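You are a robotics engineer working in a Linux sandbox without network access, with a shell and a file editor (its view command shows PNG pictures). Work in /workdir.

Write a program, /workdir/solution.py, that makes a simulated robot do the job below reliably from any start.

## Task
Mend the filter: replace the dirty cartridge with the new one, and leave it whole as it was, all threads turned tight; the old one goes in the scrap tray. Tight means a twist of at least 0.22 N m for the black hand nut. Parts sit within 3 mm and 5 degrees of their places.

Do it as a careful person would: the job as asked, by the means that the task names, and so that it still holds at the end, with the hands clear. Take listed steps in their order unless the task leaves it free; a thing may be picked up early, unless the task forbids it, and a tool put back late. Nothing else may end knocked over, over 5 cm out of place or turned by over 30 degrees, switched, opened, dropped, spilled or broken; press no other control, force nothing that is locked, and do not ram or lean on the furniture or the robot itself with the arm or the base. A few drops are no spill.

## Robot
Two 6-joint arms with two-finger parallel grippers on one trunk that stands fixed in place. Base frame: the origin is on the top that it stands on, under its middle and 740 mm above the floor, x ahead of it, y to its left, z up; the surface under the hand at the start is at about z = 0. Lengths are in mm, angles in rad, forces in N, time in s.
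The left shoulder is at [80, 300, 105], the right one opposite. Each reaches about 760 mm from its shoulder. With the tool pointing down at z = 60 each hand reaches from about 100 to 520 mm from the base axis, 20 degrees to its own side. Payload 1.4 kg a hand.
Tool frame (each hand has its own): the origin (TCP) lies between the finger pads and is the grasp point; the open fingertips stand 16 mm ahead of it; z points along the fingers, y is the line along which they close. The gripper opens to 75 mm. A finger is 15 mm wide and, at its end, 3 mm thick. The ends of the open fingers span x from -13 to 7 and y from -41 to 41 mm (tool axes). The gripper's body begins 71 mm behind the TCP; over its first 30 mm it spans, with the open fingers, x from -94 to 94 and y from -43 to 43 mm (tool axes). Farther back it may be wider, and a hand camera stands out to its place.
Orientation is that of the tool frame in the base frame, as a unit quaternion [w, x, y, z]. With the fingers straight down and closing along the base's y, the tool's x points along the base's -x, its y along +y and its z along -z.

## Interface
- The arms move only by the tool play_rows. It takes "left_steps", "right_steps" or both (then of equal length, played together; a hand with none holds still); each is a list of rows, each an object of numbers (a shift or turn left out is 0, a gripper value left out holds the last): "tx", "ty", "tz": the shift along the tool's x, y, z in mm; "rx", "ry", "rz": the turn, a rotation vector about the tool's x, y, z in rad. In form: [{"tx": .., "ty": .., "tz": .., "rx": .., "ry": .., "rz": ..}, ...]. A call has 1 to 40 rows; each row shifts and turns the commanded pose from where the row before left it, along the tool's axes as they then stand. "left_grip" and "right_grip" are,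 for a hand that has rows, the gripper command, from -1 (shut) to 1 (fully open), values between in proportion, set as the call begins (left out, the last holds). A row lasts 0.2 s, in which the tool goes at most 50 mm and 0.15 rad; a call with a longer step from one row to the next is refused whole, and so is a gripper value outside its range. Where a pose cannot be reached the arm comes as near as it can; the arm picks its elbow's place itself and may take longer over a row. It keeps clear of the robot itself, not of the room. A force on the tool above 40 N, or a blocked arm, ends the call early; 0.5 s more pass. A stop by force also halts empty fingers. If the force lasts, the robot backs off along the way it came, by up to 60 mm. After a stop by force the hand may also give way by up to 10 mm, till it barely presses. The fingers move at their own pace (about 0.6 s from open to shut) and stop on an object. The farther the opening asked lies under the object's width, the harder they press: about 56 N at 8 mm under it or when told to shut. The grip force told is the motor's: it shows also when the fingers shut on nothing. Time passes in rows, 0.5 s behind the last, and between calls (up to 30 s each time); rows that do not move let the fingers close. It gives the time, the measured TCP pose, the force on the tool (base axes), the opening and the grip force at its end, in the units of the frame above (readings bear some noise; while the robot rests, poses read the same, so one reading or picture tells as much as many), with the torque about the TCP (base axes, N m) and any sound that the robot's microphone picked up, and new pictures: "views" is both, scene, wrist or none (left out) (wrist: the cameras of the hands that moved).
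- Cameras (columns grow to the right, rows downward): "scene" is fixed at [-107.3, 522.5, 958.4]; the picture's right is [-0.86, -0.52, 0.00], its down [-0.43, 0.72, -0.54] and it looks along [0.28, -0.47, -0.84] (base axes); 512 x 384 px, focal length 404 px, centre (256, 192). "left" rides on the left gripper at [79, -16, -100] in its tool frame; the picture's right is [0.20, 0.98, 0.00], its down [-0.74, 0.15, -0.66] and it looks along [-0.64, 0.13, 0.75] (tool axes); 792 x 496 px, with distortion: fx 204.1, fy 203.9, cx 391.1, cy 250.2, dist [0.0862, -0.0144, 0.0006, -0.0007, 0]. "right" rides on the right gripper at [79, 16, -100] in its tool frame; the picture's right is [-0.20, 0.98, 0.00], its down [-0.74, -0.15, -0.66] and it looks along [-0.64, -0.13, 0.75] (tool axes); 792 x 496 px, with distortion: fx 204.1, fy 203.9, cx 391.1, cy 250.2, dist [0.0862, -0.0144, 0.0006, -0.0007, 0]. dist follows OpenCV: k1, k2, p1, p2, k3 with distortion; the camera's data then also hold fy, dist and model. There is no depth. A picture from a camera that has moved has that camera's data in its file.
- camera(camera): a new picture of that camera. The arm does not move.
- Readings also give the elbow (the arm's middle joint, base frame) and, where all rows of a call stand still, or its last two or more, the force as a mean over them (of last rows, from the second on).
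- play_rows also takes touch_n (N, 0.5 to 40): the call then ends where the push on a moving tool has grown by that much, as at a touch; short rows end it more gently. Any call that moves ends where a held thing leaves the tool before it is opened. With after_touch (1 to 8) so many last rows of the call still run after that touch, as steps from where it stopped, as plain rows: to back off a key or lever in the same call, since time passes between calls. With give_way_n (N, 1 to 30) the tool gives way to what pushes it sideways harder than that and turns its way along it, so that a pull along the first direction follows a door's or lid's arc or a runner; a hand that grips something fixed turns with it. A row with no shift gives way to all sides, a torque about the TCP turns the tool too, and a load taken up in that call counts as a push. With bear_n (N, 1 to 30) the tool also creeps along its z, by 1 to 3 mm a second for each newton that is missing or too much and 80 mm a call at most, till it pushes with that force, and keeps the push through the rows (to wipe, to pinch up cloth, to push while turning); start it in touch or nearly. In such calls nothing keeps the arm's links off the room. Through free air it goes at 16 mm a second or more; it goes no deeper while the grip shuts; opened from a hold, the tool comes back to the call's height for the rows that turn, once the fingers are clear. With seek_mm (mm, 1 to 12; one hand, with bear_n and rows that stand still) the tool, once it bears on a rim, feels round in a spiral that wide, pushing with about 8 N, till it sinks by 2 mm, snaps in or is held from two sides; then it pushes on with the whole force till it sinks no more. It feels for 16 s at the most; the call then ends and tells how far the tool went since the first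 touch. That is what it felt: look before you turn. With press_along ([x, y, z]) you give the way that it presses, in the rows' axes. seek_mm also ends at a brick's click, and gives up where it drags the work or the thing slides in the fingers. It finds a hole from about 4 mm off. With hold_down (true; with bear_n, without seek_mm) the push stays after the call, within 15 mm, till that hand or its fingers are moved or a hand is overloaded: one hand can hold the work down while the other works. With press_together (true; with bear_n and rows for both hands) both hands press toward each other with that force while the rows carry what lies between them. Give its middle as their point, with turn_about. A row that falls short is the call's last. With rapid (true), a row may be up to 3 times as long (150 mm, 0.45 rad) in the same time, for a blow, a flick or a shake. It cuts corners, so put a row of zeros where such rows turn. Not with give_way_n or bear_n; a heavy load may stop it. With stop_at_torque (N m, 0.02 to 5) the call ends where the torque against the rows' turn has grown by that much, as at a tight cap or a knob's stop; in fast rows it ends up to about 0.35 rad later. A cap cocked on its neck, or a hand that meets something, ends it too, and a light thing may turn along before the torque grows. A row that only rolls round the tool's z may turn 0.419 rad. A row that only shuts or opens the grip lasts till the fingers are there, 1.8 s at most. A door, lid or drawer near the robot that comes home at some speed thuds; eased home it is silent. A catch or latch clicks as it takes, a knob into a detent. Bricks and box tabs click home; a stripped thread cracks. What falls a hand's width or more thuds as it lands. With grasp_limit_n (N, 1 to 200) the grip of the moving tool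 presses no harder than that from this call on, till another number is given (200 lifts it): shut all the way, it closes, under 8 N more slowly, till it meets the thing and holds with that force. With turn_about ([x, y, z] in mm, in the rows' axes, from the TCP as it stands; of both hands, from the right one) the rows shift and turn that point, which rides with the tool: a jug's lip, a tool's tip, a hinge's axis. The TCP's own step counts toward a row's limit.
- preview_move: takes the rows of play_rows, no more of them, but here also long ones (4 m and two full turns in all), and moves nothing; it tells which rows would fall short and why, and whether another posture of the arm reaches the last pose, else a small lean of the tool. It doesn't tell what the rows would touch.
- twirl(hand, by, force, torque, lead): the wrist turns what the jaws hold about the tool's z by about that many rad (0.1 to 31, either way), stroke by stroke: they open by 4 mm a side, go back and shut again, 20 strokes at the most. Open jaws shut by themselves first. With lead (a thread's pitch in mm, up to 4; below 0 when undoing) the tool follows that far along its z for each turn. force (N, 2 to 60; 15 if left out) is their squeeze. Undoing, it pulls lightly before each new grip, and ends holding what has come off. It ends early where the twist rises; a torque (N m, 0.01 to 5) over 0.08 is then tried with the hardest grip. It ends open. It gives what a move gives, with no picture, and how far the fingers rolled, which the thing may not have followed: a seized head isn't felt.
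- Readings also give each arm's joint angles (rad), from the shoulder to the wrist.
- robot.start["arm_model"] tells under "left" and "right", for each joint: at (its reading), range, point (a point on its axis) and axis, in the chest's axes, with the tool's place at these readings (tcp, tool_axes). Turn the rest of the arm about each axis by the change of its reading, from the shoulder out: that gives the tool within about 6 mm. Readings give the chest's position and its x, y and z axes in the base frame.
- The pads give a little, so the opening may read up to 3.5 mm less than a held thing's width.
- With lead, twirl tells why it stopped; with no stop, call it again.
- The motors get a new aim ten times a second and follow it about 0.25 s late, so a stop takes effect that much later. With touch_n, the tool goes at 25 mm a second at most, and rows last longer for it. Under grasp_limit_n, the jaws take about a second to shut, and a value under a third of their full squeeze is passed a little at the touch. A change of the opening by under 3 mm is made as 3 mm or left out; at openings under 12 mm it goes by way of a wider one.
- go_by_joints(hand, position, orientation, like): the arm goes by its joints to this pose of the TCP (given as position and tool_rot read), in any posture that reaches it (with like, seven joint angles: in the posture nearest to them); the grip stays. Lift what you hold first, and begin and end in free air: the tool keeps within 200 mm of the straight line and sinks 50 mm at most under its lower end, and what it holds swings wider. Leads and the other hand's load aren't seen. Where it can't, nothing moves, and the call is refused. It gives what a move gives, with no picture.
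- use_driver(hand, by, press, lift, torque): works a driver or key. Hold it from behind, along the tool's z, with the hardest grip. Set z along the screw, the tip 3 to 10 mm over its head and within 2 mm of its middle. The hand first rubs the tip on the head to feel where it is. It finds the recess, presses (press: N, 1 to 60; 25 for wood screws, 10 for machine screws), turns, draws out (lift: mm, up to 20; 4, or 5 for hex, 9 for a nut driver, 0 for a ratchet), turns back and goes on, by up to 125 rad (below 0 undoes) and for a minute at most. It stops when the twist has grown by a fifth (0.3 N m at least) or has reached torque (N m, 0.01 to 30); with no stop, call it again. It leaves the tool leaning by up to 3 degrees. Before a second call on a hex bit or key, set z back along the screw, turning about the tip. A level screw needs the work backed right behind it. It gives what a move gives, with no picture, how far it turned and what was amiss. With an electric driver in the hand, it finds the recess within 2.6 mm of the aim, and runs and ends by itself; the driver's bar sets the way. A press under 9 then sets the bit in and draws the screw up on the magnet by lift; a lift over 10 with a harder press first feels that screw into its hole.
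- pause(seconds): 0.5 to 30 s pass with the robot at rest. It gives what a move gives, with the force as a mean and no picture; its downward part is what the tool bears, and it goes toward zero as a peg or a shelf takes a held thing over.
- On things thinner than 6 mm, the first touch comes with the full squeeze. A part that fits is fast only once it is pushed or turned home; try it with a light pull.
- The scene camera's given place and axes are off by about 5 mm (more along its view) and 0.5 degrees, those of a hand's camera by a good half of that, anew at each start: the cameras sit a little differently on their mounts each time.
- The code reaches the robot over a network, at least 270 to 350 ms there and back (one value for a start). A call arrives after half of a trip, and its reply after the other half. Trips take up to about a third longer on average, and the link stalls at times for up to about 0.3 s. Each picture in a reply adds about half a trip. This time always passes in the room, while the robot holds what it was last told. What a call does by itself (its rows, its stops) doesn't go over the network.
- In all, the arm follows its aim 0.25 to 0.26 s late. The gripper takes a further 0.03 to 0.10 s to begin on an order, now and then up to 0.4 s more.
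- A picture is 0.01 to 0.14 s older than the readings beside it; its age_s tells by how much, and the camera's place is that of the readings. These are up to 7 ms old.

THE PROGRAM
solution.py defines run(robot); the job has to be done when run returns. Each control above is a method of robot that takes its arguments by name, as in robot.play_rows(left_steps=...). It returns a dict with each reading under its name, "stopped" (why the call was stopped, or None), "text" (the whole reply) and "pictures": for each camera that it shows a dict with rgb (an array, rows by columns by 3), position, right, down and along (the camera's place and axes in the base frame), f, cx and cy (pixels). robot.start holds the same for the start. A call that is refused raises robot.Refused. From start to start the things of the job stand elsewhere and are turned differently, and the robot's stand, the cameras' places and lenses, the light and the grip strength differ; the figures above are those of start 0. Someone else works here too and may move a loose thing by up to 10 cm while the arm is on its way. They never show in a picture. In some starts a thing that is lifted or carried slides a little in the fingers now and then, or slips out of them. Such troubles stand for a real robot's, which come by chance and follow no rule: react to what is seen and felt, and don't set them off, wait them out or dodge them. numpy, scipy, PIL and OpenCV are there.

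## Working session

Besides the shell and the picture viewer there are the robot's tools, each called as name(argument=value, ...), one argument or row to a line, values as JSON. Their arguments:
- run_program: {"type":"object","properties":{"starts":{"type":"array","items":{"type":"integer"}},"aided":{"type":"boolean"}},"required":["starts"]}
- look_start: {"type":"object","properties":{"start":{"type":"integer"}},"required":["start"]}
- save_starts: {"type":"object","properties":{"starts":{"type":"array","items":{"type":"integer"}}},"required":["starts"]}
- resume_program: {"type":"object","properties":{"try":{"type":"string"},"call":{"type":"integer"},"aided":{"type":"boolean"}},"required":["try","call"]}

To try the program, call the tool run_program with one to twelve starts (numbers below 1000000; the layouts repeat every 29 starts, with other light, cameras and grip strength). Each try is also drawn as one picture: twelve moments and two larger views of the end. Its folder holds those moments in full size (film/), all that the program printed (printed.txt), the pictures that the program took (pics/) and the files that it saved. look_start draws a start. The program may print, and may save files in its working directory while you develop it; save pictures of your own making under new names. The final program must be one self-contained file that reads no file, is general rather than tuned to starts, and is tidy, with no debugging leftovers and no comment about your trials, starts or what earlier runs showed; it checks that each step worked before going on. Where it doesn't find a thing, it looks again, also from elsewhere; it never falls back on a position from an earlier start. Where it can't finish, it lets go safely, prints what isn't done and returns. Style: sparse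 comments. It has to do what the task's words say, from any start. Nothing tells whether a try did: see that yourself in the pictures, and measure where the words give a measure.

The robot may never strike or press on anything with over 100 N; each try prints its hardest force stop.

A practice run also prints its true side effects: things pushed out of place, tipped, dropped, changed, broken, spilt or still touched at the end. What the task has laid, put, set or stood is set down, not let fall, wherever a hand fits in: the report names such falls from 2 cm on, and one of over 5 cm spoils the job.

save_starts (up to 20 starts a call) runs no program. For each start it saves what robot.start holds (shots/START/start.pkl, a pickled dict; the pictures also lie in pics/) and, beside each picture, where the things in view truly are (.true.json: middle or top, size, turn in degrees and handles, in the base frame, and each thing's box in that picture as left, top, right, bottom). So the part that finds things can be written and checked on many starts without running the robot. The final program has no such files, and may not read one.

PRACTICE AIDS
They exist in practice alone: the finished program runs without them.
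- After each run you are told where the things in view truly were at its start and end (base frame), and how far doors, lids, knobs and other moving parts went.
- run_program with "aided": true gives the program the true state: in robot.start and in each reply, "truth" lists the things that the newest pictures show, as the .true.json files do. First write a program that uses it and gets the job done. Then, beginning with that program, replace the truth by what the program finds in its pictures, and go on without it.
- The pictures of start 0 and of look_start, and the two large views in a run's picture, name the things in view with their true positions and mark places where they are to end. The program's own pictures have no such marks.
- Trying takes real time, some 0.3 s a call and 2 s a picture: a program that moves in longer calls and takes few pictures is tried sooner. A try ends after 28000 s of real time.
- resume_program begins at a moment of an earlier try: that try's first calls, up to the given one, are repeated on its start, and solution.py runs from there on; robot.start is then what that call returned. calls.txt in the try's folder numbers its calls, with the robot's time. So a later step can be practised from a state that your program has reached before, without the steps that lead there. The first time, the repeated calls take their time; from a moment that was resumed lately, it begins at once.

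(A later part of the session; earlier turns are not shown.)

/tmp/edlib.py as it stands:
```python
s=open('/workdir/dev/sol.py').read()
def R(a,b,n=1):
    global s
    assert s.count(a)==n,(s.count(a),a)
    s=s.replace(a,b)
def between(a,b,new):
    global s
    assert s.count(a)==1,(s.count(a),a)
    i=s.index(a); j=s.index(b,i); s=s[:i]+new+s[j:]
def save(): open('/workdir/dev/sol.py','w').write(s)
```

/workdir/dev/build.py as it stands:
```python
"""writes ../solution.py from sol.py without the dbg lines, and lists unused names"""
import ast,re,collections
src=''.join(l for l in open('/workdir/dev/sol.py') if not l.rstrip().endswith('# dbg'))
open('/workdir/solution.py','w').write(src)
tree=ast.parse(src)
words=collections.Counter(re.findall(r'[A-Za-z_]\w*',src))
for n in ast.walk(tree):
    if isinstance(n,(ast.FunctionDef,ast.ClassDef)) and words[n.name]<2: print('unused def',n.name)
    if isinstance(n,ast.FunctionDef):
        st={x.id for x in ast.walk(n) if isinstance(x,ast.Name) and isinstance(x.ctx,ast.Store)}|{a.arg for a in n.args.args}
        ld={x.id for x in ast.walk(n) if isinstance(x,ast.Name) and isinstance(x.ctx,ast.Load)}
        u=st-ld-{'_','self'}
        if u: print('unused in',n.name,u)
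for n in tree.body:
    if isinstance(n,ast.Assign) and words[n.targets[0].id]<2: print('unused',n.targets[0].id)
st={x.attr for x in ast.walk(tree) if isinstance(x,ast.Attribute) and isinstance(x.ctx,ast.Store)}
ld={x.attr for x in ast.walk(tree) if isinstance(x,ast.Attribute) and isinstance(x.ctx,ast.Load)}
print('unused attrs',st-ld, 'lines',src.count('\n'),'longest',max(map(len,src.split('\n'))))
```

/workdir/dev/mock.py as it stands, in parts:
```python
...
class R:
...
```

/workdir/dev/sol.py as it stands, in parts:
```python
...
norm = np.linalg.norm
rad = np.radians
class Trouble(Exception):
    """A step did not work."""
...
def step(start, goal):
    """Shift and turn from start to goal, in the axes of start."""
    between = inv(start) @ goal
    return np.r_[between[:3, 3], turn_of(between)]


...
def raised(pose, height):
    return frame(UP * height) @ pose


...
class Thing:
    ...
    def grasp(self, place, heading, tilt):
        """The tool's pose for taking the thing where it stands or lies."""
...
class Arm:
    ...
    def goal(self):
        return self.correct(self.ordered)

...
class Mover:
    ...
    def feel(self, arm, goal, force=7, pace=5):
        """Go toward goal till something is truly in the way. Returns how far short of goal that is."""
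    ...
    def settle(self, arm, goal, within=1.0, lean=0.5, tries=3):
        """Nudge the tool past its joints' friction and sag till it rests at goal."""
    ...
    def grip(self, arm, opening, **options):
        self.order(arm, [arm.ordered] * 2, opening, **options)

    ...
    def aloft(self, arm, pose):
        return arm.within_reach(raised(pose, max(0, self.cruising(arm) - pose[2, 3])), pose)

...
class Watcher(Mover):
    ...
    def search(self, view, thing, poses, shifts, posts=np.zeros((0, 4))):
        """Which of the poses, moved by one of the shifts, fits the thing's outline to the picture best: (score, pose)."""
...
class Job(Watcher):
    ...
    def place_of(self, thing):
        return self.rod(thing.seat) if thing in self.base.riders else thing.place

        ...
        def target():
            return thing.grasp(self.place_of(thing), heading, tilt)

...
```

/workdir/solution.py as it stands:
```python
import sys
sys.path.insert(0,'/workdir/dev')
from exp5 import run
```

```bash
cd /workdir; sed -n '/==== STEP call/,$p' runs/030_start316/log.txt | grep -v " see " | grep -n -B2 -A1 -i "force on\|above\|over 40\|blocked" | sed -E "s/'name': 'black hand nut', //" | cut -c1-210 | head -40;  sed -n '/==== STEP call/,$p' runs/030_start316/log.txt | grep -v " see " | grep -n "^####" | cut -c1-40 | tr '\n' ';'
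```

```text
14-170 t479 r 4 {'touch_n': 10} p [ 342.8 -309.    53.4] h-1.72 F [-0.6 -0.1  1.1] M [-0.03  0.06  0.03] w 34.4 28.7 
15-171 t481 r 3 {'touch_n': 10} p [ 342.6 -309.2   42. ] h-1.72 F [-0.4  0.7  1.4] M [ 0.01  0.06 -0.01] w 34.4 29.3 
16:172 t483 r 9 {'touch_n': 5} p [ 342.8 -310.6   25.8] h-1.71 F [ 2.9 -1.5  1.1] M [-0.33  0.22  0.09] w 34.4 28.6 stopped in row 8 (right hand): the force on the tool changed by as much as was asked; the comm
17-173 t484 r 2  p [ 343.6 -310.7   25.6] h-1.71 F [ 1.9 -1.2  0.9] M [-0.14  0.15  0.08] w 34.4 29.3 
18:174 t486 r 4 {'touch_n': 5} p [ 343.7 -310.    25.8] h-1.72 F [-1.2  0.8  0.8] M [ 0.01  0.   -0.01] w 34.4 28.3 stopped in row 2 (right hand): the force on the tool changed by as much as was asked; the comm
19-175 t487 r 2  p [ 343.9 -310.4   25.7] h-1.72 F [ 2.1 -2.4  1.3] M [-0.28  0.18  0.12] w 34.4 28.5 
--
45-hold 0.63 0.67 [ 4.   -0.06  2.91  0.   -0.2  -0.02]
46-197 t551 r 2 {'touch_n': 10} p [ 367.1 -318.7   42.7] h1.71 F [-1.5 -1.5  1. ] M [0.04 0.07 0.03] w 34.7 29.3 
47:198 t554 r 10 {'touch_n': 5} p [ 369.6 -318.6   26.9] h1.72 F [0.9 0.6 4. ] M [ 0.49  0.19 -0.23] w 34.7 28.9 stopped in row 8 (right hand): the force on the tool changed by as much as was asked; the command
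48-199 t555 r 2  p [ 369.5 -319.2   27.1] h1.71 F [3.7 2.3 3.4] M [ 0.51  0.19 -0.23] w 34.7 29.2 
49:200 t556 r 4 {'touch_n': 5} p [ 369.9 -319.1   27.5] h1.72 F [0.2 0.1 1.4] M [ 0.14  0.01 -0.01] w 34.7 29.2 stopped in row 2 (right hand): the force on the tool changed by as much as was asked; the commande
50-201 t558 r 2  p [ 369.8 -319.4   27.5] h1.72 F [3.6 1.9 3.6] M [ 0.43  0.15 -0.21] w 34.7 28.9 
--
66-take nut pitch 1 True right [ 361. -327.   -4.] tilt -45.0 turn -1.38 merit -57 spout 61
67-215 t607 r 4 {'grip': 1.0} p [ 361.7 -337.2   52.9] h-1.36 F [-2.8  0.9  0.2] M [ 0.01  0.05 -0.02] w 74.5 0.1 
68:216 t609 r 7 {'touch_n': 10} p [ 362.3 -336.8   26.6] h-1.35 F [1.7 0.2 0.2] M [-0.01  0.05 -0.03] w 74.5 0.1 stopped in row 7 (right hand): the force on the tool changed by as much as was asked; the command
69-217 t610 r 2  p [ 363.3 -337.1   26.7] h-1.35 F [-1.1  0.9  0. ] M [ 0.    0.   -0.02] w 74.5 0.0 
70:218 t612 r 2 {'touch_n': 10} p [ 363.1 -337.8   26.7] h-1.35 F [-0.1 -0.3  0. ] M [-0.03  0.   -0.01] w 74.5 0.1 stopped in row 2 (right hand): the force on the tool changed by as much as was asked; the comm
71-219 t613 r 2  p [ 362.8 -337.4   26.6] h-1.35 F [ 3.2 -2.2  0.7] M [-0.2   0.04  0.12] w 74.5 0.2 
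--
76-225 t621 r 2  p [ 360.1 -336.3   20. ] h-1.36 F [14.3 -6.  29.7] M [-3.62  1.1   1.65] w 73.4 0.0 
77-226 t622 r 2  p [ 359.5 -336.1   19.4] h-1.36 F [14.4 -8.  32.7] M [-3.98  1.17  1.73] w 73.4 0.1 
78:227 t624 r 2 {'grasp_limit_n': 30, 'grip': -1.0} p [ 351.2 -335.2   27.2] h-1.35 F [-0.4 -4.7  9.1] M [-1.1  -0.41 -0.39] w 49.8 0.0 stopped in row 1 (right hand): the force on the tool passed its limit at 4
79-228 t625 r 2  p [ 350.7 -335.1   27.5] h-1.35 F [-3.5 -3.3 11. ] M [-1.22 -0.54 -0.52] w 52.4 0.0  stops so far: 1, the hardest at 40 N
--
87-hold 0.56 0.69 [ 2.47 -0.36 -3.63 -0.01  0.21 -0.  ]
88-236 t646 r 3 {'touch_n': 10} p [ 322.2 -326.1   34.7] h-0.00 F [2.7 0.5 0.8] M [-0.02  0.03  0.  ] w 34.2 30.2  stops so far: 1, the hardest at 40 N
89:237 t649 r 9 {'touch_n': 5} p [ 330.4 -327.8   13.4] h-0.00 F [-0.5  0.3  1. ] M [ 0.    0.08 -0.02] w 34.2 29.8 stopped in row 9 (right hand): the force on the tool changed by as much as was asked; the comm
90-238 t650 r 2  p [ 330.4 -327.8   13.4] h-0.00 F [-0.3 -0.3  0.3] M [-0.05  0.    0.  ] w 34.2 30.1  stops so far: 1, the hardest at 40 N
--
107-254 t687 r 4 {'touch_n': 10} p [ 366.3 -319.6   53.4] h1.72 F [-0.3 -1.2  1.4] M [0.02 0.01 0.  ] w 34.2 26.2  stops so far: 1, the hardest at 40 N
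108-255 t689 r 3 {'touch_n': 10} p [ 367.5 -321.1   42.6] h1.72 F [0.1 0.6 1.3] M [-0.03  0.05  0.02] w 34.2 27.0  stops so far: 1, the hardest at 40 N
109:256 t691 r 10 {'touch_n': 5} p [ 368.  -319.3   26.9] h1.71 F [ 1.1 -0.4  2.5] M [ 0.38  0.16 -0.14] w 34.2 26.4 stopped in row 7 (right hand): the force on the tool changed by as much as was asked; the com
110-257 t692 r 2  p [ 367.9 -320.    27.3] h1.72 F [3.1 1.4 3.3] M [ 0.48  0.23 -0.16] w 34.2 26.9  stops so far: 1, the hardest at 40 N
111:258 t694 r 5 {'touch_n': 5} p [ 368.1 -319.6   27.5] h1.72 F [ 1.1 -0.1  3. ] M [ 0.43  0.16 -0.16] w 34.2 26.9 stopped in row 3 (right hand): the force on the tool changed by as much as was asked; the comm
112-259 t695 r 2  p [ 368.1 -320.1   27.6] h1.72 F [4.2 2.7 4.1] M [ 0.62  0.23 -0.23] w 34.2 26.2  stops so far: 1, the hardest at 40 N
--
131-275 t751 r 2  p [ 348.1 -346.6   24.2] h-1.36 F [ 2.1 -1.8 23.4] M [-2.56  0.7   0.56] w 74.2 0.0  stops so far: 1, the hardest at 40 N
132-276 t753 r 2  p [ 347.5 -346.1   23.5] h-1.37 F [ 3.4 -3.2 26.8] M [-2.87  0.83  0.62] w 74.2 0.0  stops so far: 1, the hardest at 40 N
23:#### TRUTH 1 {'name': 'black hand nut;24:#### invert 1: it does not stand wher;27:#### found pitch 2 6.353878833429869e;30:#### START 2 {'name': 'black hand nut;53:#### TRUTH 1 {'name': 'black hand nut;94:#### TRUTH 0 {'name': 'black hand nut;95:#### RESULT {'name': 'black hand nut';116:#### TRUTH 1 {'name': 'black hand nu;123:#### found pitch 1 1.622523326156021;136:#### invert 2: the fingers closed to;143:#### START 1 {'name': 'black hand nu;212:#### TRUTH 0 {'name': 'black hand nu;213:#### RESULT {'name': 'black hand nut;216:#### START 2 {'name': 'black hand nu;241:#### TRUTH 1 {'name': 'black hand nu;275:#### TRUTH 0 {'name': 'black hand nu;276:#### RESULT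 {'name': 'black hand nut;
```

```bash
cd /workdir; sed -n '/==== STEP call/,$p' runs/030_start316/log.txt | grep -v " see " > /tmp/l.txt; sed -n '66,82p;124,135p' /tmp/l.txt | sed -E 's/stops so far.*//' | cut -c1-175; grep -n "passed its limit" /tmp/l.txt | cut -c1-100; grep -n "see nut" runs/030_start316/log.txt | sed -n '/^[0-9]*:2[12][0-9] /p' | cut -c1-170
```

```text
take nut pitch 1 True right [ 361. -327.   -4.] tilt -45.0 turn -1.38 merit -57 spout 61
215 t607 r 4 {'grip': 1.0} p [ 361.7 -337.2   52.9] h-1.36 F [-2.8  0.9  0.2] M [ 0.01  0.05 -0.02] w 74.5 0.1 
216 t609 r 7 {'touch_n': 10} p [ 362.3 -336.8   26.6] h-1.35 F [1.7 0.2 0.2] M [-0.01  0.05 -0.03] w 74.5 0.1 stopped in row 7 (right hand): the force on the tool changed by a
217 t610 r 2  p [ 363.3 -337.1   26.7] h-1.35 F [-1.1  0.9  0. ] M [ 0.    0.   -0.02] w 74.5 0.0 
218 t612 r 2 {'touch_n': 10} p [ 363.1 -337.8   26.7] h-1.35 F [-0.1 -0.3  0. ] M [-0.03  0.   -0.01] w 74.5 0.1 stopped in row 2 (right hand): the force on the tool changed b
219 t613 r 2  p [ 362.8 -337.4   26.6] h-1.35 F [ 3.2 -2.2  0.7] M [-0.2   0.04  0.12] w 74.5 0.2 
220 t614 r 1  p [ 362.9 -337.7   25. ] h-1.36 F [ 6.2 -3.6  9.4] M [-1.25  0.39  0.67] w 74.2 0.0 
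221 t616 r 2  p [ 362.5 -336.6   23.8] h-1.36 F [ 5.3 -3.4 18.3] M [-2.02  0.54  0.86] w 73.9 0.1 
223 t618 r 1  p [ 360.7 -336.3   22.9] h-1.36 F [ 8.7 -2.6 24.4] M [-2.94  0.83  1.32] w 73.6 0.1 
224 t619 r 2  p [ 360.6 -336.8   21.7] h-1.36 F [13.8 -7.4 30.3] M [-3.51  1.11  1.57] w 73.4 0.0 
225 t621 r 2  p [ 360.1 -336.3   20. ] h-1.36 F [14.3 -6.  29.7] M [-3.62  1.1   1.65] w 73.4 0.0 
226 t622 r 2  p [ 359.5 -336.1   19.4] h-1.36 F [14.4 -8.  32.7] M [-3.98  1.17  1.73] w 73.4 0.1 
227 t624 r 2 {'grasp_limit_n': 30, 'grip': -1.0} p [ 351.2 -335.2   27.2] h-1.35 F [-0.4 -4.7  9.1] M [-1.1  -0.41 -0.39] w 49.8 0.0 stopped in row 1 (right hand): the force o
228 t625 r 2  p [ 350.7 -335.1   27.5] h-1.35 F [-3.5 -3.3 11. ] M [-1.22 -0.54 -0.52] w 52.4 0.0  
229 t627 r 2 {'grip': -1.0} p [ 351.5 -335.1   28.2] h-1.35 F [ 3.4 -2.4 10. ] M [-1.18 -0.03  0.35] w 34.2 30.9  
230 t629 r 5  p [ 351.8 -336.7   39.4] h-1.34 F [-0.1  0.3 -1.4] M [ 0.01 -0.09 -0.04] w 34.2 30.0  
hold 0.45 0.64 [-3.68  0.11  0.73  0.01  0.28  0.  ]
take nut pitch 1 True right [ 349. -337.   -3.] tilt -45.0 turn -1.39 merit -1 spout 61
269 t742 r 31 {'grip': 1.0} p [ 349.6 -349.6   73.1] h-1.34 F [-0.2  1.   0.3] M [ 0.01 -0.02  0.04] w 74.5 0.0  
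270 t745 r 11 {'touch_n': 10} p [ 348.  -346.    26.7] h-1.37 F [-0.1 -0.7  7. ] M [-0.75  0.21  0.31] w 74.5 0.0  
271 t746 r 1  p [ 347.9 -346.9   26.2] h-1.37 F [ 2.1 -0.3 13.9] M [-1.55  0.34  0.46] w 74.2 0.1  
272 t748 r 2  p [ 348.2 -346.1   25.2] h-1.37 F [ 4.5 -4.  17.6] M [-2.15  0.55  0.69] w 74.2 0.1  
273 t749 r 1  p [ 348.8 -346.5   24.7] h-1.36 F [ 2.1 -3.6 20.5] M [-2.21  0.6   0.49] w 74.2 0.0  
274 t750 r 2  p [ 347.1 -345.8   23.6] h-1.37 F [ 5.5 -5.2 23.5] M [-2.68  0.81  0.79] w 74.2 0.1  
275 t751 r 2  p [ 348.1 -346.6   24.2] h-1.36 F [ 2.1 -1.8 23.4] M [-2.56  0.7   0.56] w 74.2 0.0  
276 t753 r 2  p [ 347.5 -346.1   23.5] h-1.37 F [ 3.4 -3.2 26.8] M [-2.87  0.83  0.62] w 74.2 0.0  
277 t756 r 2 {'grasp_limit_n': 30, 'grip': -1.0} p [ 342.9 -344.8   29.8] h-1.37 F [ 0.6 -0.5  1.7] M [0.07 0.04 0.06] w 8.4 0.1 stopped in row 1 (right hand): the force on th
278 t757 r 2  p [ 343.7 -345.3   29.3] h-1.37 F [-0.1 -0.5  3.8] M [-0.43 -0.06 -0.12] w 0.6 0.0  
279 t759 r 2 {'grip': -1.0} p [ 343.7 -345.3   29.3] h-1.37 F [-0.3 -1.2  4.1] M [-0.44 -0.02 -0.11] w 0.6 0.2  
78:227 t624 r 2 {'grasp_limit_n': 30, 'grip': -1.0} p [ 351.2 -335.2   27.2] h-1.35 F [-0.4 -4.7  9.
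133:277 t756 r 2 {'grasp_limit_n': 30, 'grip': -1.0} p [ 342.9 -344.8   29.8] h-1.37 F [ 0.6 -0.5  1
194:334 t912 r 2 {'grasp_limit_n': 30, 'grip': -1.0} p [ 339.9 -329.1   28.3] h-1.37 F [-3.3 -0.8  6
261:396 t1079 r 2  p [ 365.5 -309.    22.1] h-1.32 F [ 3.2 -1.7 11.7] M [-1.41  0.2   0.76] w 74.5 0
224:210   see nut n 41 match 0.84 med 0.39 surprise 12 at [ 369.3 -335.    -1.4] tilt [-0.  0.] truth [367.0, -328.0, 18.0] -2.0 90 
229:214   see nut n 31 match 0.22 med 0.56 surprise 5 at [ 368.3 -333.5   -3. ] tilt [0. 0.] truth [367.0, -328.0, 18.0] -2.0 90 FAIL
230:214   see nut n 80 match 0.88 med 0.25 surprise 9 at [ 360.6 -327.3   -4. ] tilt [-0.   0.1] truth [367.0, -328.0, 18.0] -2.0 90 
239:222   see nut n 81 match 0.74 med 0.32 surprise 12 at [ 358.8 -325.8   -4.8] tilt [-0.  0.] truth [367.0, -328.0, 18.0] -2.0 90 
```

```bash
cd /tmp; cat > e3.py <<'EOF'
from edlib import *
R('(18, 22, 26), (-45, 45))','(18, 22, 26), (-42, 48))')
R('''till it rests at goal."""''','''till it rests at goal or bears on something."""''')
R('''            if norm(miss[:3]) < within and norm(miss[3:]) < rad(lean):
''','''            if norm(miss[:3]) < within and norm(miss[3:]) < rad(lean) or norm(arm.force) > 16:
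''')
R('''            return thing.grasp(self.place_of(thing), heading, tilt)

        top, pitch = self.aloft(arm, target())[2, 3] - target()[2, 3], thing.pitch
''','''            return raised(thing.grasp(self.place_of(thing), heading, tilt), stand_off)

        stand_off = 0
        top, pitch = self.aloft(arm, target())[2, 3] - target()[2, 3], thing.pitch
''')
R('''            elif self.feel(arm, raised(goal, 3), 10) > 6:
                raise Trouble("the fingers met something on the way down")
            else:
                self.settle(arm, goal, tries=1)
                thing.tumbled = False
''','''            else:
                short = self.feel(arm, raised(goal, 3), 10)
                if short > 6:
                    raise Trouble("the fingers met something on the way down")
                stand_off = short + 3 if short else 0
                goal, thing.tumbled = target(), False
                self.settle(arm, goal, tries=1)
''')
R('''            thing.pitch -= 1
''','''            thing.pitch, thing.tumbled = thing.pitch - 1, True
''')
save()
EOF
python e3.py; cd /workdir; python - <<'EOF'
import glob,re,numpy as np
v=[]
for f in glob.glob('runs/024*/log.txt'):
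    for l in open(f):
        m=re.search(r'^\d+ t\d+ [lr] [12]  p .* F \[([^\]]*)\].* w (\S+)',l)
        if m and float(m.group(2))>39: v.append(np.linalg.norm(np.array(m.group(1).split(),float)))
print(len(v),np.percentile(v,[50,90,99,99.9,100]))
EOF
cd dev; timeout 500 python mock.py 0 5 2>&1 | grep "##"; timeout 400 python mockf.py 1 6 nut2 | cut -c1-220
```

```text
509 [2.3194827  3.98044768 5.40058669 6.84855967 7.62823702]
## 0 calls 310 rows 3173 pics 76 room 0.07 gap 25 take off the nut [ 236. -119.  188.] 23s
## 5 calls 309 rows 3161 pics 76 room 0.03 gap 19 take off the nut [ 388. -298.  139.] 22s
OK  13 nut2 l r264 b0.1 yaw-177 room 0.02 gap -1 low 7 9s | tilt 48.0 turn -0.5 merit 20 | d46 302 24 lean -42 turn 1.5 
OK  14 nut2 r r240 b-0.1 yaw-125 room 0.02 gap 15 low 7 10s | tilt 48.0 turn 0.0 merit 42 | d21 330 36 lean -42 turn -1.5 
BAD 11 nut2 r r217 b-0.6 yaw123 room 0.06 gap 38 low 7 3s | tilt 48.0 turn -0.5 merit 39 | d20 339 36 lean -42 turn -1.5 ['Setback with the nut: the right arm cannot reach [ 250. -440.  120.]']
BAD 11 nut2 r r234 b-0.0 yaw175 room 0.06 gap 35 low 7 3s | tilt 48.0 turn 0.0 merit 42 | d8 308 36 lean -42 turn 1.5 ['Setback with the nut: the right arm cannot reach [ 295. -292.  120.]']
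ok  21 nut2 l r337 b0.1 yaw-86 room -0.01 gap 12 low 0 11s | tilt 48.0 turn -0.0 merit 32 | d23 335 20 lean -42 turn -1.75 ['Setback with the nut: the left arm cannot reach [418. 327. 147.]']
BAD 27 nut2 l r311 b1.0 yaw137 room -0.01 gap 11 low 7 3s | tilt 48.0 turn 0.75 merit 18 | d59 300 34 lean -42 turn 1.75 ['Setback with the nut: the left arm cannot reach [215. 623. 147.]']
```

```bash
cd /workdir/dev; cat mock.py | sed -n 1,75p | cut -c1-200; sed -i 's/(-42, 48))/(-45, 45))/' sol.py; timeout 400 python mockf.py 1 6 nut2 | cut -c1-200; sed -i 's/(18, 22, 26), (-45, 45))/(18, 22, 26), (-42, 48))/' sol.py; grep -n "42, 48" sol.py | cut -c1-80
```

```text
import sys,json,pickle,glob,time,io,contextlib
import sol
from sol import *
np.set_printoptions(precision=2,suppress=True,linewidth=170)
class R:
    Refused=KeyError
class M(sol.Job):
    def mark(s): pass
    def debug(s,*a): pass
    def setup(s,T):
        s.base.stand(np.array([900,0,0.])); s.T=T; s.rows=0; s.calls=0; s.pics=0; s.minroom=9; s.mingap=(99,); s.turned=0; s.bare|=s.picture(None).plan(None); s.see_tray(None)
    def call(s,arm,rows,**o):
        s.calls+=1; s.rows+=len(rows); P=arm.ordered
        for r in rows:
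            v=np.array([r.get(k,0) for k in ("tx","ty","tz","rx","ry","rz")],float)
            assert norm(v[:3])<=50 and norm(v[3:])<=.15,v
            P=P@frame(v[:3],v[3:]); arm.joints,room=arm.solve(P,arm.joints); s.minroom=min(s.minroom,arm.room(P))
            g=clearance(P,s.posts([t for t in s.things if t.pose is not None and norm((apply(t.pose@t.body,UP*t.grip.level if t.grip else UP)-P[:3,3])[:2])<30 or t.pitch]))
            t=arm.held
            if t and (P@t.in_hand)[2,2]<.98 and P[2,3]>t.radius+35:
                s.low=min(getattr(s,'low',99),apply(P@t.in_hand@t.body,polar(t.radius,rad(np.arange(0,360,20))[:,None],(0,t.height)).reshape(-1,3))[:,2].min())
            s.low=min(getattr(s,'low',99),(apply(P,HAND[:,:3])[:,2]-HAND[:,3])[HAND[:,3]>12].min())
            s.mingap=min(s.mingap,(round(g),s.steps[0][2] if s.steps else 'end',tuple(P[:3,3].round())))
        arm.reading=P
        g=o.get(arm.side+'_grip')
        if g is not None: arm.opening=s.steps[0][0].grip.width if g==-1 else (g+1)*OPEN/2
        if arm.held: arm.held.pose=arm.pose@arm.held.in_hand
        arm.moment=np.array([0,0,.5 if arm.opening<40 else 0])
        return dict(stopped=None,text="")
    def picture(s,arm):
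        s.pics+=1
        class V:
            wood=None
            def plan(v,m):
                b=(GRID[...,0]>-60)&(GRID[...,1]>-600)
                l=s.T['leaflet']; a=rad(l['yaw']); d=GRID[...,:2]-l['centre'][:2]
                b&=~((abs(d@[np.cos(a),np.sin(a)])<210)&(d@[-np.sin(a),np.cos(a)]>-97))
                b&=(abs(GRID[...,:2]-s.T['scrap tray']['centre'][:2])>(70,85)).any(-1)
                return b
        return V()
    def adjust(s,*a): return True
    def lock_on(s,*a):
        s.base.stand(np.array([*s.T['black hand nut']['centre'][:2],0.])); s.spout[int(s.T['water filter base']['yaw']+146)%360]=1; return True
    def scan(s,*a): return 1,frame([*s.T['black hand nut']['centre'][:2],0.])
    def check_hold(s,*a): s.pics+=1; return True
    def pick_out(s,arm,view,thing,*a):
        thing.stand(np.array([*s.T['cartridge']['centre'][:2],0.])); return True
    def sight(s,*a): return True
    def see_tray(s,v): s.tray=frame([*s.T['scrap tray']['centre'][:2],4.],UP*np.pi/2); return True
    def level_on_rod(s,arm,t,g): s.pics+=1; return g
    def comes_away(s,arm): return s.nut.seat>152
    def start_thread(s,arm,h):
        try: return sol.Job.start_thread(s,arm,h)
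        except Trouble as e:
            if 'catch' not in str(e): raise
        s.mount(s.nut,151.5)
def build(k):
    st=pickle.load(open(f'/workdir/shots/{k}/start.pkl','rb'))
    T={t['name']:t for t in json.load(open(glob.glob(f'/workdir/shots/{k}/pics/*scene*.true.json')[0]))['things']}
    if 'scrap tray' not in T: return None
    r=R(); r.start=st; m=M(r); m.setup(T); return m
for k in map(int,sys.argv[1:] if __name__=='__main__' else []):
    st=pickle.load(open(f'/workdir/shots/{k}/start.pkl','rb'))
    T={t['name']:t for t in json.load(open(glob.glob(f'/workdir/shots/{k}/pics/*scene*.true.json')[0]))['things']}
    if 'scrap tray' not in T: continue
    r=R(); r.start=st; m=M(r); m.setup(T); t0=time.time()
    f=io.StringIO()
    with contextlib.redirect_stdout(f):
        try: m.mend(); m.withdraw()
        except Trouble as e: print('GAVE UP',e)
    print('##',k,'calls',m.calls,'rows',m.rows,'pics',m.pics,'room %.2f'%m.minroom,'gap',m.mingap[0],m.mingap[1],np.array(m.mingap[2]),'%.0fs'%(time.time()-t0))
    for l in f.getvalue().split('\n'):
        if l.startswith(('take','Set','GAVE','spot')): print('   ',l)
OK  13 nut2 l r264 b0.1 yaw-177 room 0.04 gap 0 low 4 11s | tilt 45.0 turn -0.5 merit 21 | d46 302 20 lean -45 turn 1.5 
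OK  14 nut2 r r240 b-0.1 yaw-125 room 0.03 gap 18 low 4 11s | tilt 45.0 turn 0.0 merit 42 | d21 330 36 lean -45 turn -1.5 
BAD 11 nut2 r r217 b-0.6 yaw123 room 0.03 gap 41 low 7 3s | tilt 45.0 turn -0.5 merit 39 | d20 339 36 lean -45 turn -1.5 ['Setback with the nut: the right arm cannot reach [ 249. -441.  119.]']
BAD 11 nut2 r r234 b-0.0 yaw175 room 0.03 gap 38 low 7 3s | tilt 45.0 turn 0.0 merit 41 | d8 308 36 lean -45 turn 1.5 ['Setback with the nut: the right arm cannot reach [ 295. -291.  119.]']
ok  21 nut2 l r337 b0.1 yaw-86 room -0.01 gap 12 low 6 11s | tilt 45.0 turn -0.0 merit 35 | d23 335 18 lean -45 turn -1.75 ['Setback with the nut: no hand can get at it']
BAD 27 nut2 l r311 b1.0 yaw137 room -0.01 gap 13 low 7 3s | tilt 45.0 turn 0.75 merit 20 | d59 300 34 lean -45 turn 1.75 ['Setback with the nut: no hand can get at it']
590:        self.nut = Thing("nut", 144, Grip(20, 12, 34.5, 30, (18, 22, 26), (-
```

```bash
cd /tmp; cat > e4.py <<'EOF'
from edlib import *
R('''        if norm(step(*way)[:3]) > 110:
''','''        if norm(step(*way)[:3]) > 110 or norm(step(*way)[3:]) > 2:
''')
R('''        sweep = (-1, 0, 1) if on_rod and thing is self.nut else (0,)
''','''        sweep = (0,)
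        if thing is self.nut:
            # it is turned on the rod, and once set on its rim it is taken again from the other side
            sweep = (-1, 0, 1) if on_rod else (0, np.pi) if thing.arm and thing.pitch else sweep
''')
save()
EOF
python e4.py; cd /workdir/dev; timeout 500 python mockf.py 1 14 nut2 | cut -c1-200 & (timeout 500 python mockf.py 2 12 nut | cut -c1-200 > /tmp/o2.txt) ; wait; cat /tmp/o2.txt; nproc
```

```text
OK  13 nut2 l r264 b0.1 yaw-177 room 0.01 gap 11 low 0 15s | tilt 48.0 turn -0.5 merit 20 | d129 258 27 lean -42 turn 1.5 
OK  14 nut2 r r240 b-0.1 yaw-125 room 0.05 gap 22 low 0 11s | tilt 48.0 turn 0.0 merit 42 | d5 327 25 lean -42 turn -1.75 
OK  11 nut2 r r217 b-0.6 yaw123 room 0.05 gap 32 low 0 10s | tilt 48.0 turn -0.5 merit 39 | d20 339 36 lean -42 turn -1.5 
OK  11 nut2 r r234 b-0.0 yaw175 room 0.05 gap 32 low 0 10s | tilt 48.0 turn 0.0 merit 42 | d8 308 36 lean -42 turn 1.5 
OK  21 nut2 l r337 b0.1 yaw-86 room 0.03 gap 12 low 7 11s | tilt 48.0 turn -0.0 merit 32 | d23 335 18 lean -42 turn 1.5 
OK  27 nut2 l r311 b1.0 yaw137 room 0.01 gap 11 low 0 11s | tilt 48.0 turn 0.75 merit 18 | d81 291 19 lean -42 turn -1.5 
BAD 20 nut2 l r318 b0.8 yaw-15 room 0.04 gap 31 low 16 146s | tilt -42.0 turn 1.5 merit 34 ['Setback with the nut: there is no free spot on the table']
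BAD 15 nut2 l r287 b0.0 yaw90 room 0.03 gap 29 low 16 143s | tilt -42.0 turn -1.5 merit 33 ['Setback with the nut: there is no free spot on the table']
OK  1 nut2 r r351 b-0.7 yaw151 room 0.04 gap 33 low 0 10s | tilt 48.0 turn 0.0 merit 42 | d137 201 36 lean -42 turn 1.5 
OK  4 nut2 l r367 b0.9 yaw86 room 0.01 gap 24 low 0 10s | tilt 48.0 turn -0.75 merit 38 | d31 333 24 lean -42 turn 1.5 
OK  9 nut2 l r355 b1.1 yaw170 room 0.01 gap 21 low 0 10s | tilt 48.0 turn -0.5 merit 39 | d30 333 18 lean -42 turn -1.5 
OK  13 nut2 l r281 b0.9 yaw-82 room 0.02 gap 17 low 0 10s | tilt 48.0 turn 0.5 merit 26 | d57 316 24 lean -42 turn -1.5 
OK  16 nut2 l r381 b0.8 yaw94 room 0.01 gap 24 low 0 10s | tilt 48.0 turn -0.25 merit 41 | d7 331 24 lean -42 turn 1.5 
OK  17 nut2 r r322 b-0.6 yaw132 room 0.02 gap 31 low 7 10s | tilt 48.0 turn -0.0 merit 42 | d12 295 27 lean -42 turn 1.5 
OK  24 nut r r239 b0.8 yaw170 room 0.06 gap 19 low 9 9s | tilt 48.0 turn -0.18 merit 30 | d14 302 36 lean -42 turn -1.5 
OK  7 nut r r308 b0.5 yaw-144 room 0.03 gap -4 low 9 10s | tilt 48.0 turn 0.63 merit -65 | d15 250 28 lean -42 turn -2.0 
BAD 25 nut l r393 b0.4 yaw-64 room 0.11 gap 99 low 99 2s |  ['Setback with the nut: no hand can get at it']
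ok  1 nut r r213 b-0.4 yaw25 room 0.03 gap 30 low 0 9s | tilt -42.0 turn 0.52 merit -147 | d48 305 42 lean 48 turn -0.5 ['Setback with the nut: no hand can get at it']
OK  20 nut l r330 b-0.9 yaw-88 room 0.03 gap -8 low 9 9s | tilt 48.0 turn -0.39 merit -87 | d102 225 26 lean -42 turn -2.0 
BAD 25 nut l r326 b0.8 yaw4 room 0.11 gap 99 low 99 2s |  ['Setback with the nut: no hand can get at it']
OK  13 nut l r289 b0.2 yaw118 room 0.09 gap -9 low 0 9s | tilt -42.0 turn 2.05 merit -108 | d42 307 34 lean 48 turn 0.75 
OK  11 nut r r285 b0.5 yaw-84 room 0.05 gap -24 low 0 9s | tilt -42.0 turn -1.47 merit -187 | d11 315 45 lean 48 turn 0.0 
ok  22 nut l r394 b0.2 yaw83 room 0.03 gap 30 low 0 10s | tilt -42.0 turn -1.0 merit 25 | d580 306 42 lean 48 turn -0.5 ['Setback with the nut: no hand can get at it']
OK  15 nut l r264 b-0.7 yaw-76 room 0.06 gap -18 low 9 10s | tilt 48.0 turn -0.06 merit -150 | d188 163 19 lean -42 turn -2.0 
OK  14 nut r r309 b-0.9 yaw-120 room 0.05 gap 37 low 9 9s | tilt 48.0 turn 1.05 merit 36 | d45 293 36 lean -42 turn 1.5 
BAD 5 nut r r362 b-1.0 yaw37 room 0.11 gap 99 low 99 2s |  ['Setback with the nut: no hand can get at it']
2
```

```bash
cd /tmp; cat > e5.py <<'EOF'
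from edlib import *
R('''        sweep = (0,)
        if thing is self.nut:
            # it is turned on the rod, and once set on its rim it is taken again from the other side
            sweep = (-1, 0, 1) if on_rod else (0, np.pi) if thing.arm and thing.pitch else sweep
''','''        holds = [(turn, tilt) for turn in ((-1, 0, 1) if on_rod and thing is self.nut else (0,))]
        if thing is self.nut and thing.arm and thing.pitch:
            # once set on its rim, it has to be taken again for the second quarter turn
            holds.append((np.pi * (tilt < 0), rad(thing.grip.fallen[0])))
''')
R('''            poses = [thing.grasp(place, heading + s, tilt) for s in sweep]
''','''            poses = [thing.grasp(place, heading + turn, lean) for turn, lean in holds]
''')
save()
EOF
python e5.py; cd /workdir/dev; timeout 500 python mockf.py 1 14 nut2 | cut -c1-200 & (timeout 500 python mockf.py 3 22  | cut -c1-200 > /tmp/o2.txt) ; wait; cat /tmp/o2.txt
```

```text
OK  13 nut2 l r264 b0.1 yaw-177 room 0.01 gap 11 low 0 15s | tilt 48.0 turn -0.5 merit 20 | d129 258 27 lean -42 turn 1.5 
OK  14 nut2 r r240 b-0.1 yaw-125 room 0.05 gap 22 low 0 10s | tilt 48.0 turn 0.0 merit 42 | d5 327 25 lean -42 turn -1.75 
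OK  11 nut2 r r217 b-0.6 yaw123 room 0.05 gap 32 low 0 10s | tilt 48.0 turn -0.5 merit 39 | d20 339 36 lean -42 turn -1.5 
OK  11 nut2 r r234 b-0.0 yaw175 room 0.05 gap 32 low 0 10s | tilt 48.0 turn 0.0 merit 42 | d8 308 36 lean -42 turn 1.5 
OK  21 nut2 l r337 b0.1 yaw-86 room 0.03 gap 12 low 7 9s | tilt 48.0 turn -0.0 merit 32 | d23 335 18 lean -42 turn 1.5 
OK  27 nut2 l r311 b1.0 yaw137 room 0.01 gap 11 low 0 10s | tilt 48.0 turn 0.75 merit 18 | d81 291 19 lean -42 turn -1.5 
OK  20 nut2 l r318 b0.8 yaw-15 room 0.03 gap 21 low 0 9s | tilt -42.0 turn 1.5 merit 34 | d25 295 30 lean 48 turn 1.5 
OK  15 nut2 l r287 b0.0 yaw90 room 0.03 gap -16 low 0 11s | tilt -42.0 turn -1.5 merit 33 | d100 233 19 lean 48 turn 1.5 
OK  1 nut2 r r351 b-0.7 yaw151 room 0.04 gap 33 low 0 9s | tilt 48.0 turn 0.0 merit 42 | d137 201 36 lean -42 turn 1.5 
OK  4 nut2 l r367 b0.9 yaw86 room 0.01 gap 24 low 0 10s | tilt 48.0 turn -0.75 merit 38 | d31 333 24 lean -42 turn 1.5 
OK  9 nut2 l r355 b1.1 yaw170 room 0.01 gap 21 low 0 10s | tilt 48.0 turn -0.5 merit 39 | d30 333 18 lean -42 turn -1.5 
OK  13 nut2 l r281 b0.9 yaw-82 room 0.02 gap 17 low 0 11s | tilt 48.0 turn 0.5 merit 26 | d57 316 24 lean -42 turn -1.5 
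OK  16 nut2 l r381 b0.8 yaw94 room 0.01 gap 24 low 0 10s | tilt 48.0 turn -0.25 merit 41 | d7 331 24 lean -42 turn 1.5 
OK  17 nut2 r r322 b-0.6 yaw132 room 0.02 gap 31 low 7 11s | tilt 48.0 turn -0.0 merit 42 | d12 295 27 lean -42 turn 1.5 
OK  23 new r r192 b-0.2 yaw2 room 0.04 gap -9 low 10 3s | tilt -25.0 turn 0.03 merit -177 | d51 299 42 lean 65 turn -0.5 
OK  2 new r r339 b-0.9 yaw14 room 0.06 gap 43 low 28 3s | tilt 45.0 turn 0.24 merit 41 | d115 152 33 lean -45 turn 2.0 
OK  25 housing l r345 b0.9 yaw165 room 0.02 gap 27 low 22 3s | tilt 35.0 turn -0.27 merit 35 | d40 331 33 lean -55 turn 2.0 
OK  14 old l r215 b-0.8 yaw133 room 0.09 gap 26 low 58 1s | tilt 30.0 turn -0.82 merit 20 
OK  5 housing r r182 b-0.3 yaw-131 room 0.04 gap 70 low 25 3s | tilt 35.0 turn 0.85 merit 28 | d57 324 23 lean -55 turn -2.0 
OK  21 new r r219 b0.9 yaw176 room 0.02 gap 15 low 28 3s | tilt 45.0 turn -1.09 merit 35 | d95 229 27 lean -45 turn 1.75 
OK  1 housing r r255 b0.2 yaw49 room 0.06 gap 21 low 18 2s | tilt -10.0 turn 0.85 merit 22 | d67 334 42 lean 80 turn 0.5 
OK  8 nut l r291 b-0.7 yaw127 room 0.11 gap 0 low 0 9s | tilt -42.0 turn 2.22 merit 29 | d7 275 28 lean 48 turn -0.25 
OK  19 housing l r296 b1.0 yaw-35 room 0.05 gap 53 low 13 2s | tilt -10.0 turn -0.62 merit -72 | d43 322 40 lean 80 turn -0.75 
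OK  11 nut2 r r388 b0.8 yaw41 room 0.03 gap -3 low 7 12s | tilt 48.0 turn 1.0 merit -59 | d207 167 16 lean -42 turn 1.25 
OK  3 old l r260 b0.5 yaw-177 room 0.11 gap 25 low 58 1s | tilt 30.0 turn 0.06 merit 20 
OK  23 new r r323 b-0.4 yaw-86 room 0.05 gap 16 low 10 2s | tilt -25.0 turn -1.5 merit 16 | d51 258 42 lean 65 turn 0.25 
OK  24 new r r204 b-0.5 yaw-27 room 0.05 gap 32 low 28 3s | tilt 45.0 turn -0.48 merit 39 | d35 335 33 lean -45 turn 2.0 
OK  27 new r r199 b-0.2 yaw72 room 0.05 gap 58 low 30 3s | tilt 35.0 turn 1.26 merit 32 | d43 336 33 lean -55 turn 2.0 
OK  1 old l r347 b1.1 yaw-46 room 0.11 gap 25 low 58 1s | tilt 30.0 turn -0.81 merit 31 
OK  25 new r r185 b-0.2 yaw137 room 0.03 gap 39 low 28 3s | tilt 45.0 turn -0.76 merit 37 | d32 333 33 lean -45 turn 2.0 
OK  18 nut l r263 b-0.6 yaw106 room 0.04 gap 24 low 0 9s | tilt -42.0 turn 1.84 merit 32 | d24 296 39 lean 48 turn -1.0 
ok  6 housing r r289 b-0.8 yaw26 room -0.04 gap 46 low 19 2s | tilt -10.0 turn -0.58 merit 35 | d311 241 42 lean 80 turn 0.5 ['Setback with the housing: no hand can get at it']
ok  2 housing r r392 b-1.2 yaw11 room 0.00 gap 46 low 19 2s | tilt -10.0 turn -0.69 merit 34 | d500 288 42 lean 80 turn 0.5 ['Setback with the housing: no hand can get at it']
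OK  25 nut2 l r328 b0.1 yaw51 room 0.02 gap 19 low 7 10s | tilt 48.0 turn 1.0 merit 36 | d51 322 17 lean -42 turn 1.5 
BAD 24 nut r r296 b0.1 yaw51 room 0.11 gap 99 low 99 2s |  ['Setback with the nut: no hand can get at it']
OK  25 housing l r324 b0.3 yaw87 room 0.05 gap 31 low 18 2s | tilt -10.0 turn 1.52 merit 29 | d59 331 39 lean 80 turn 1.0 
```

```bash
cd /workdir; cp dev/sol.py dev/sol_031.py; (cd dev; timeout 300 python mock.py 2 11 2>&1 | grep "##\|Set\|GAVE"); python dev/build.py; cp solution.py dev/final_031.py
```

```text
## 2 calls 308 rows 3157 pics 76 room 0.04 gap 22 take off the nut [133.   6. 210.] 20s
## 11 calls 309 rows 3152 pics 76 room 0.04 gap 11 take off the nut [ 388. -298.  139.] 20s
Traceback (most recent call last):
  File "/workdir/dev/build.py", line 15, in <module>
    if isinstance(n,ast.Assign) and words[n.targets[0].id]<2: print('unused',n.targets[0].id)
                                          ^^^^^^^^^^^^^^^
AttributeError: 'Tuple' object has no attribute 'id'
```

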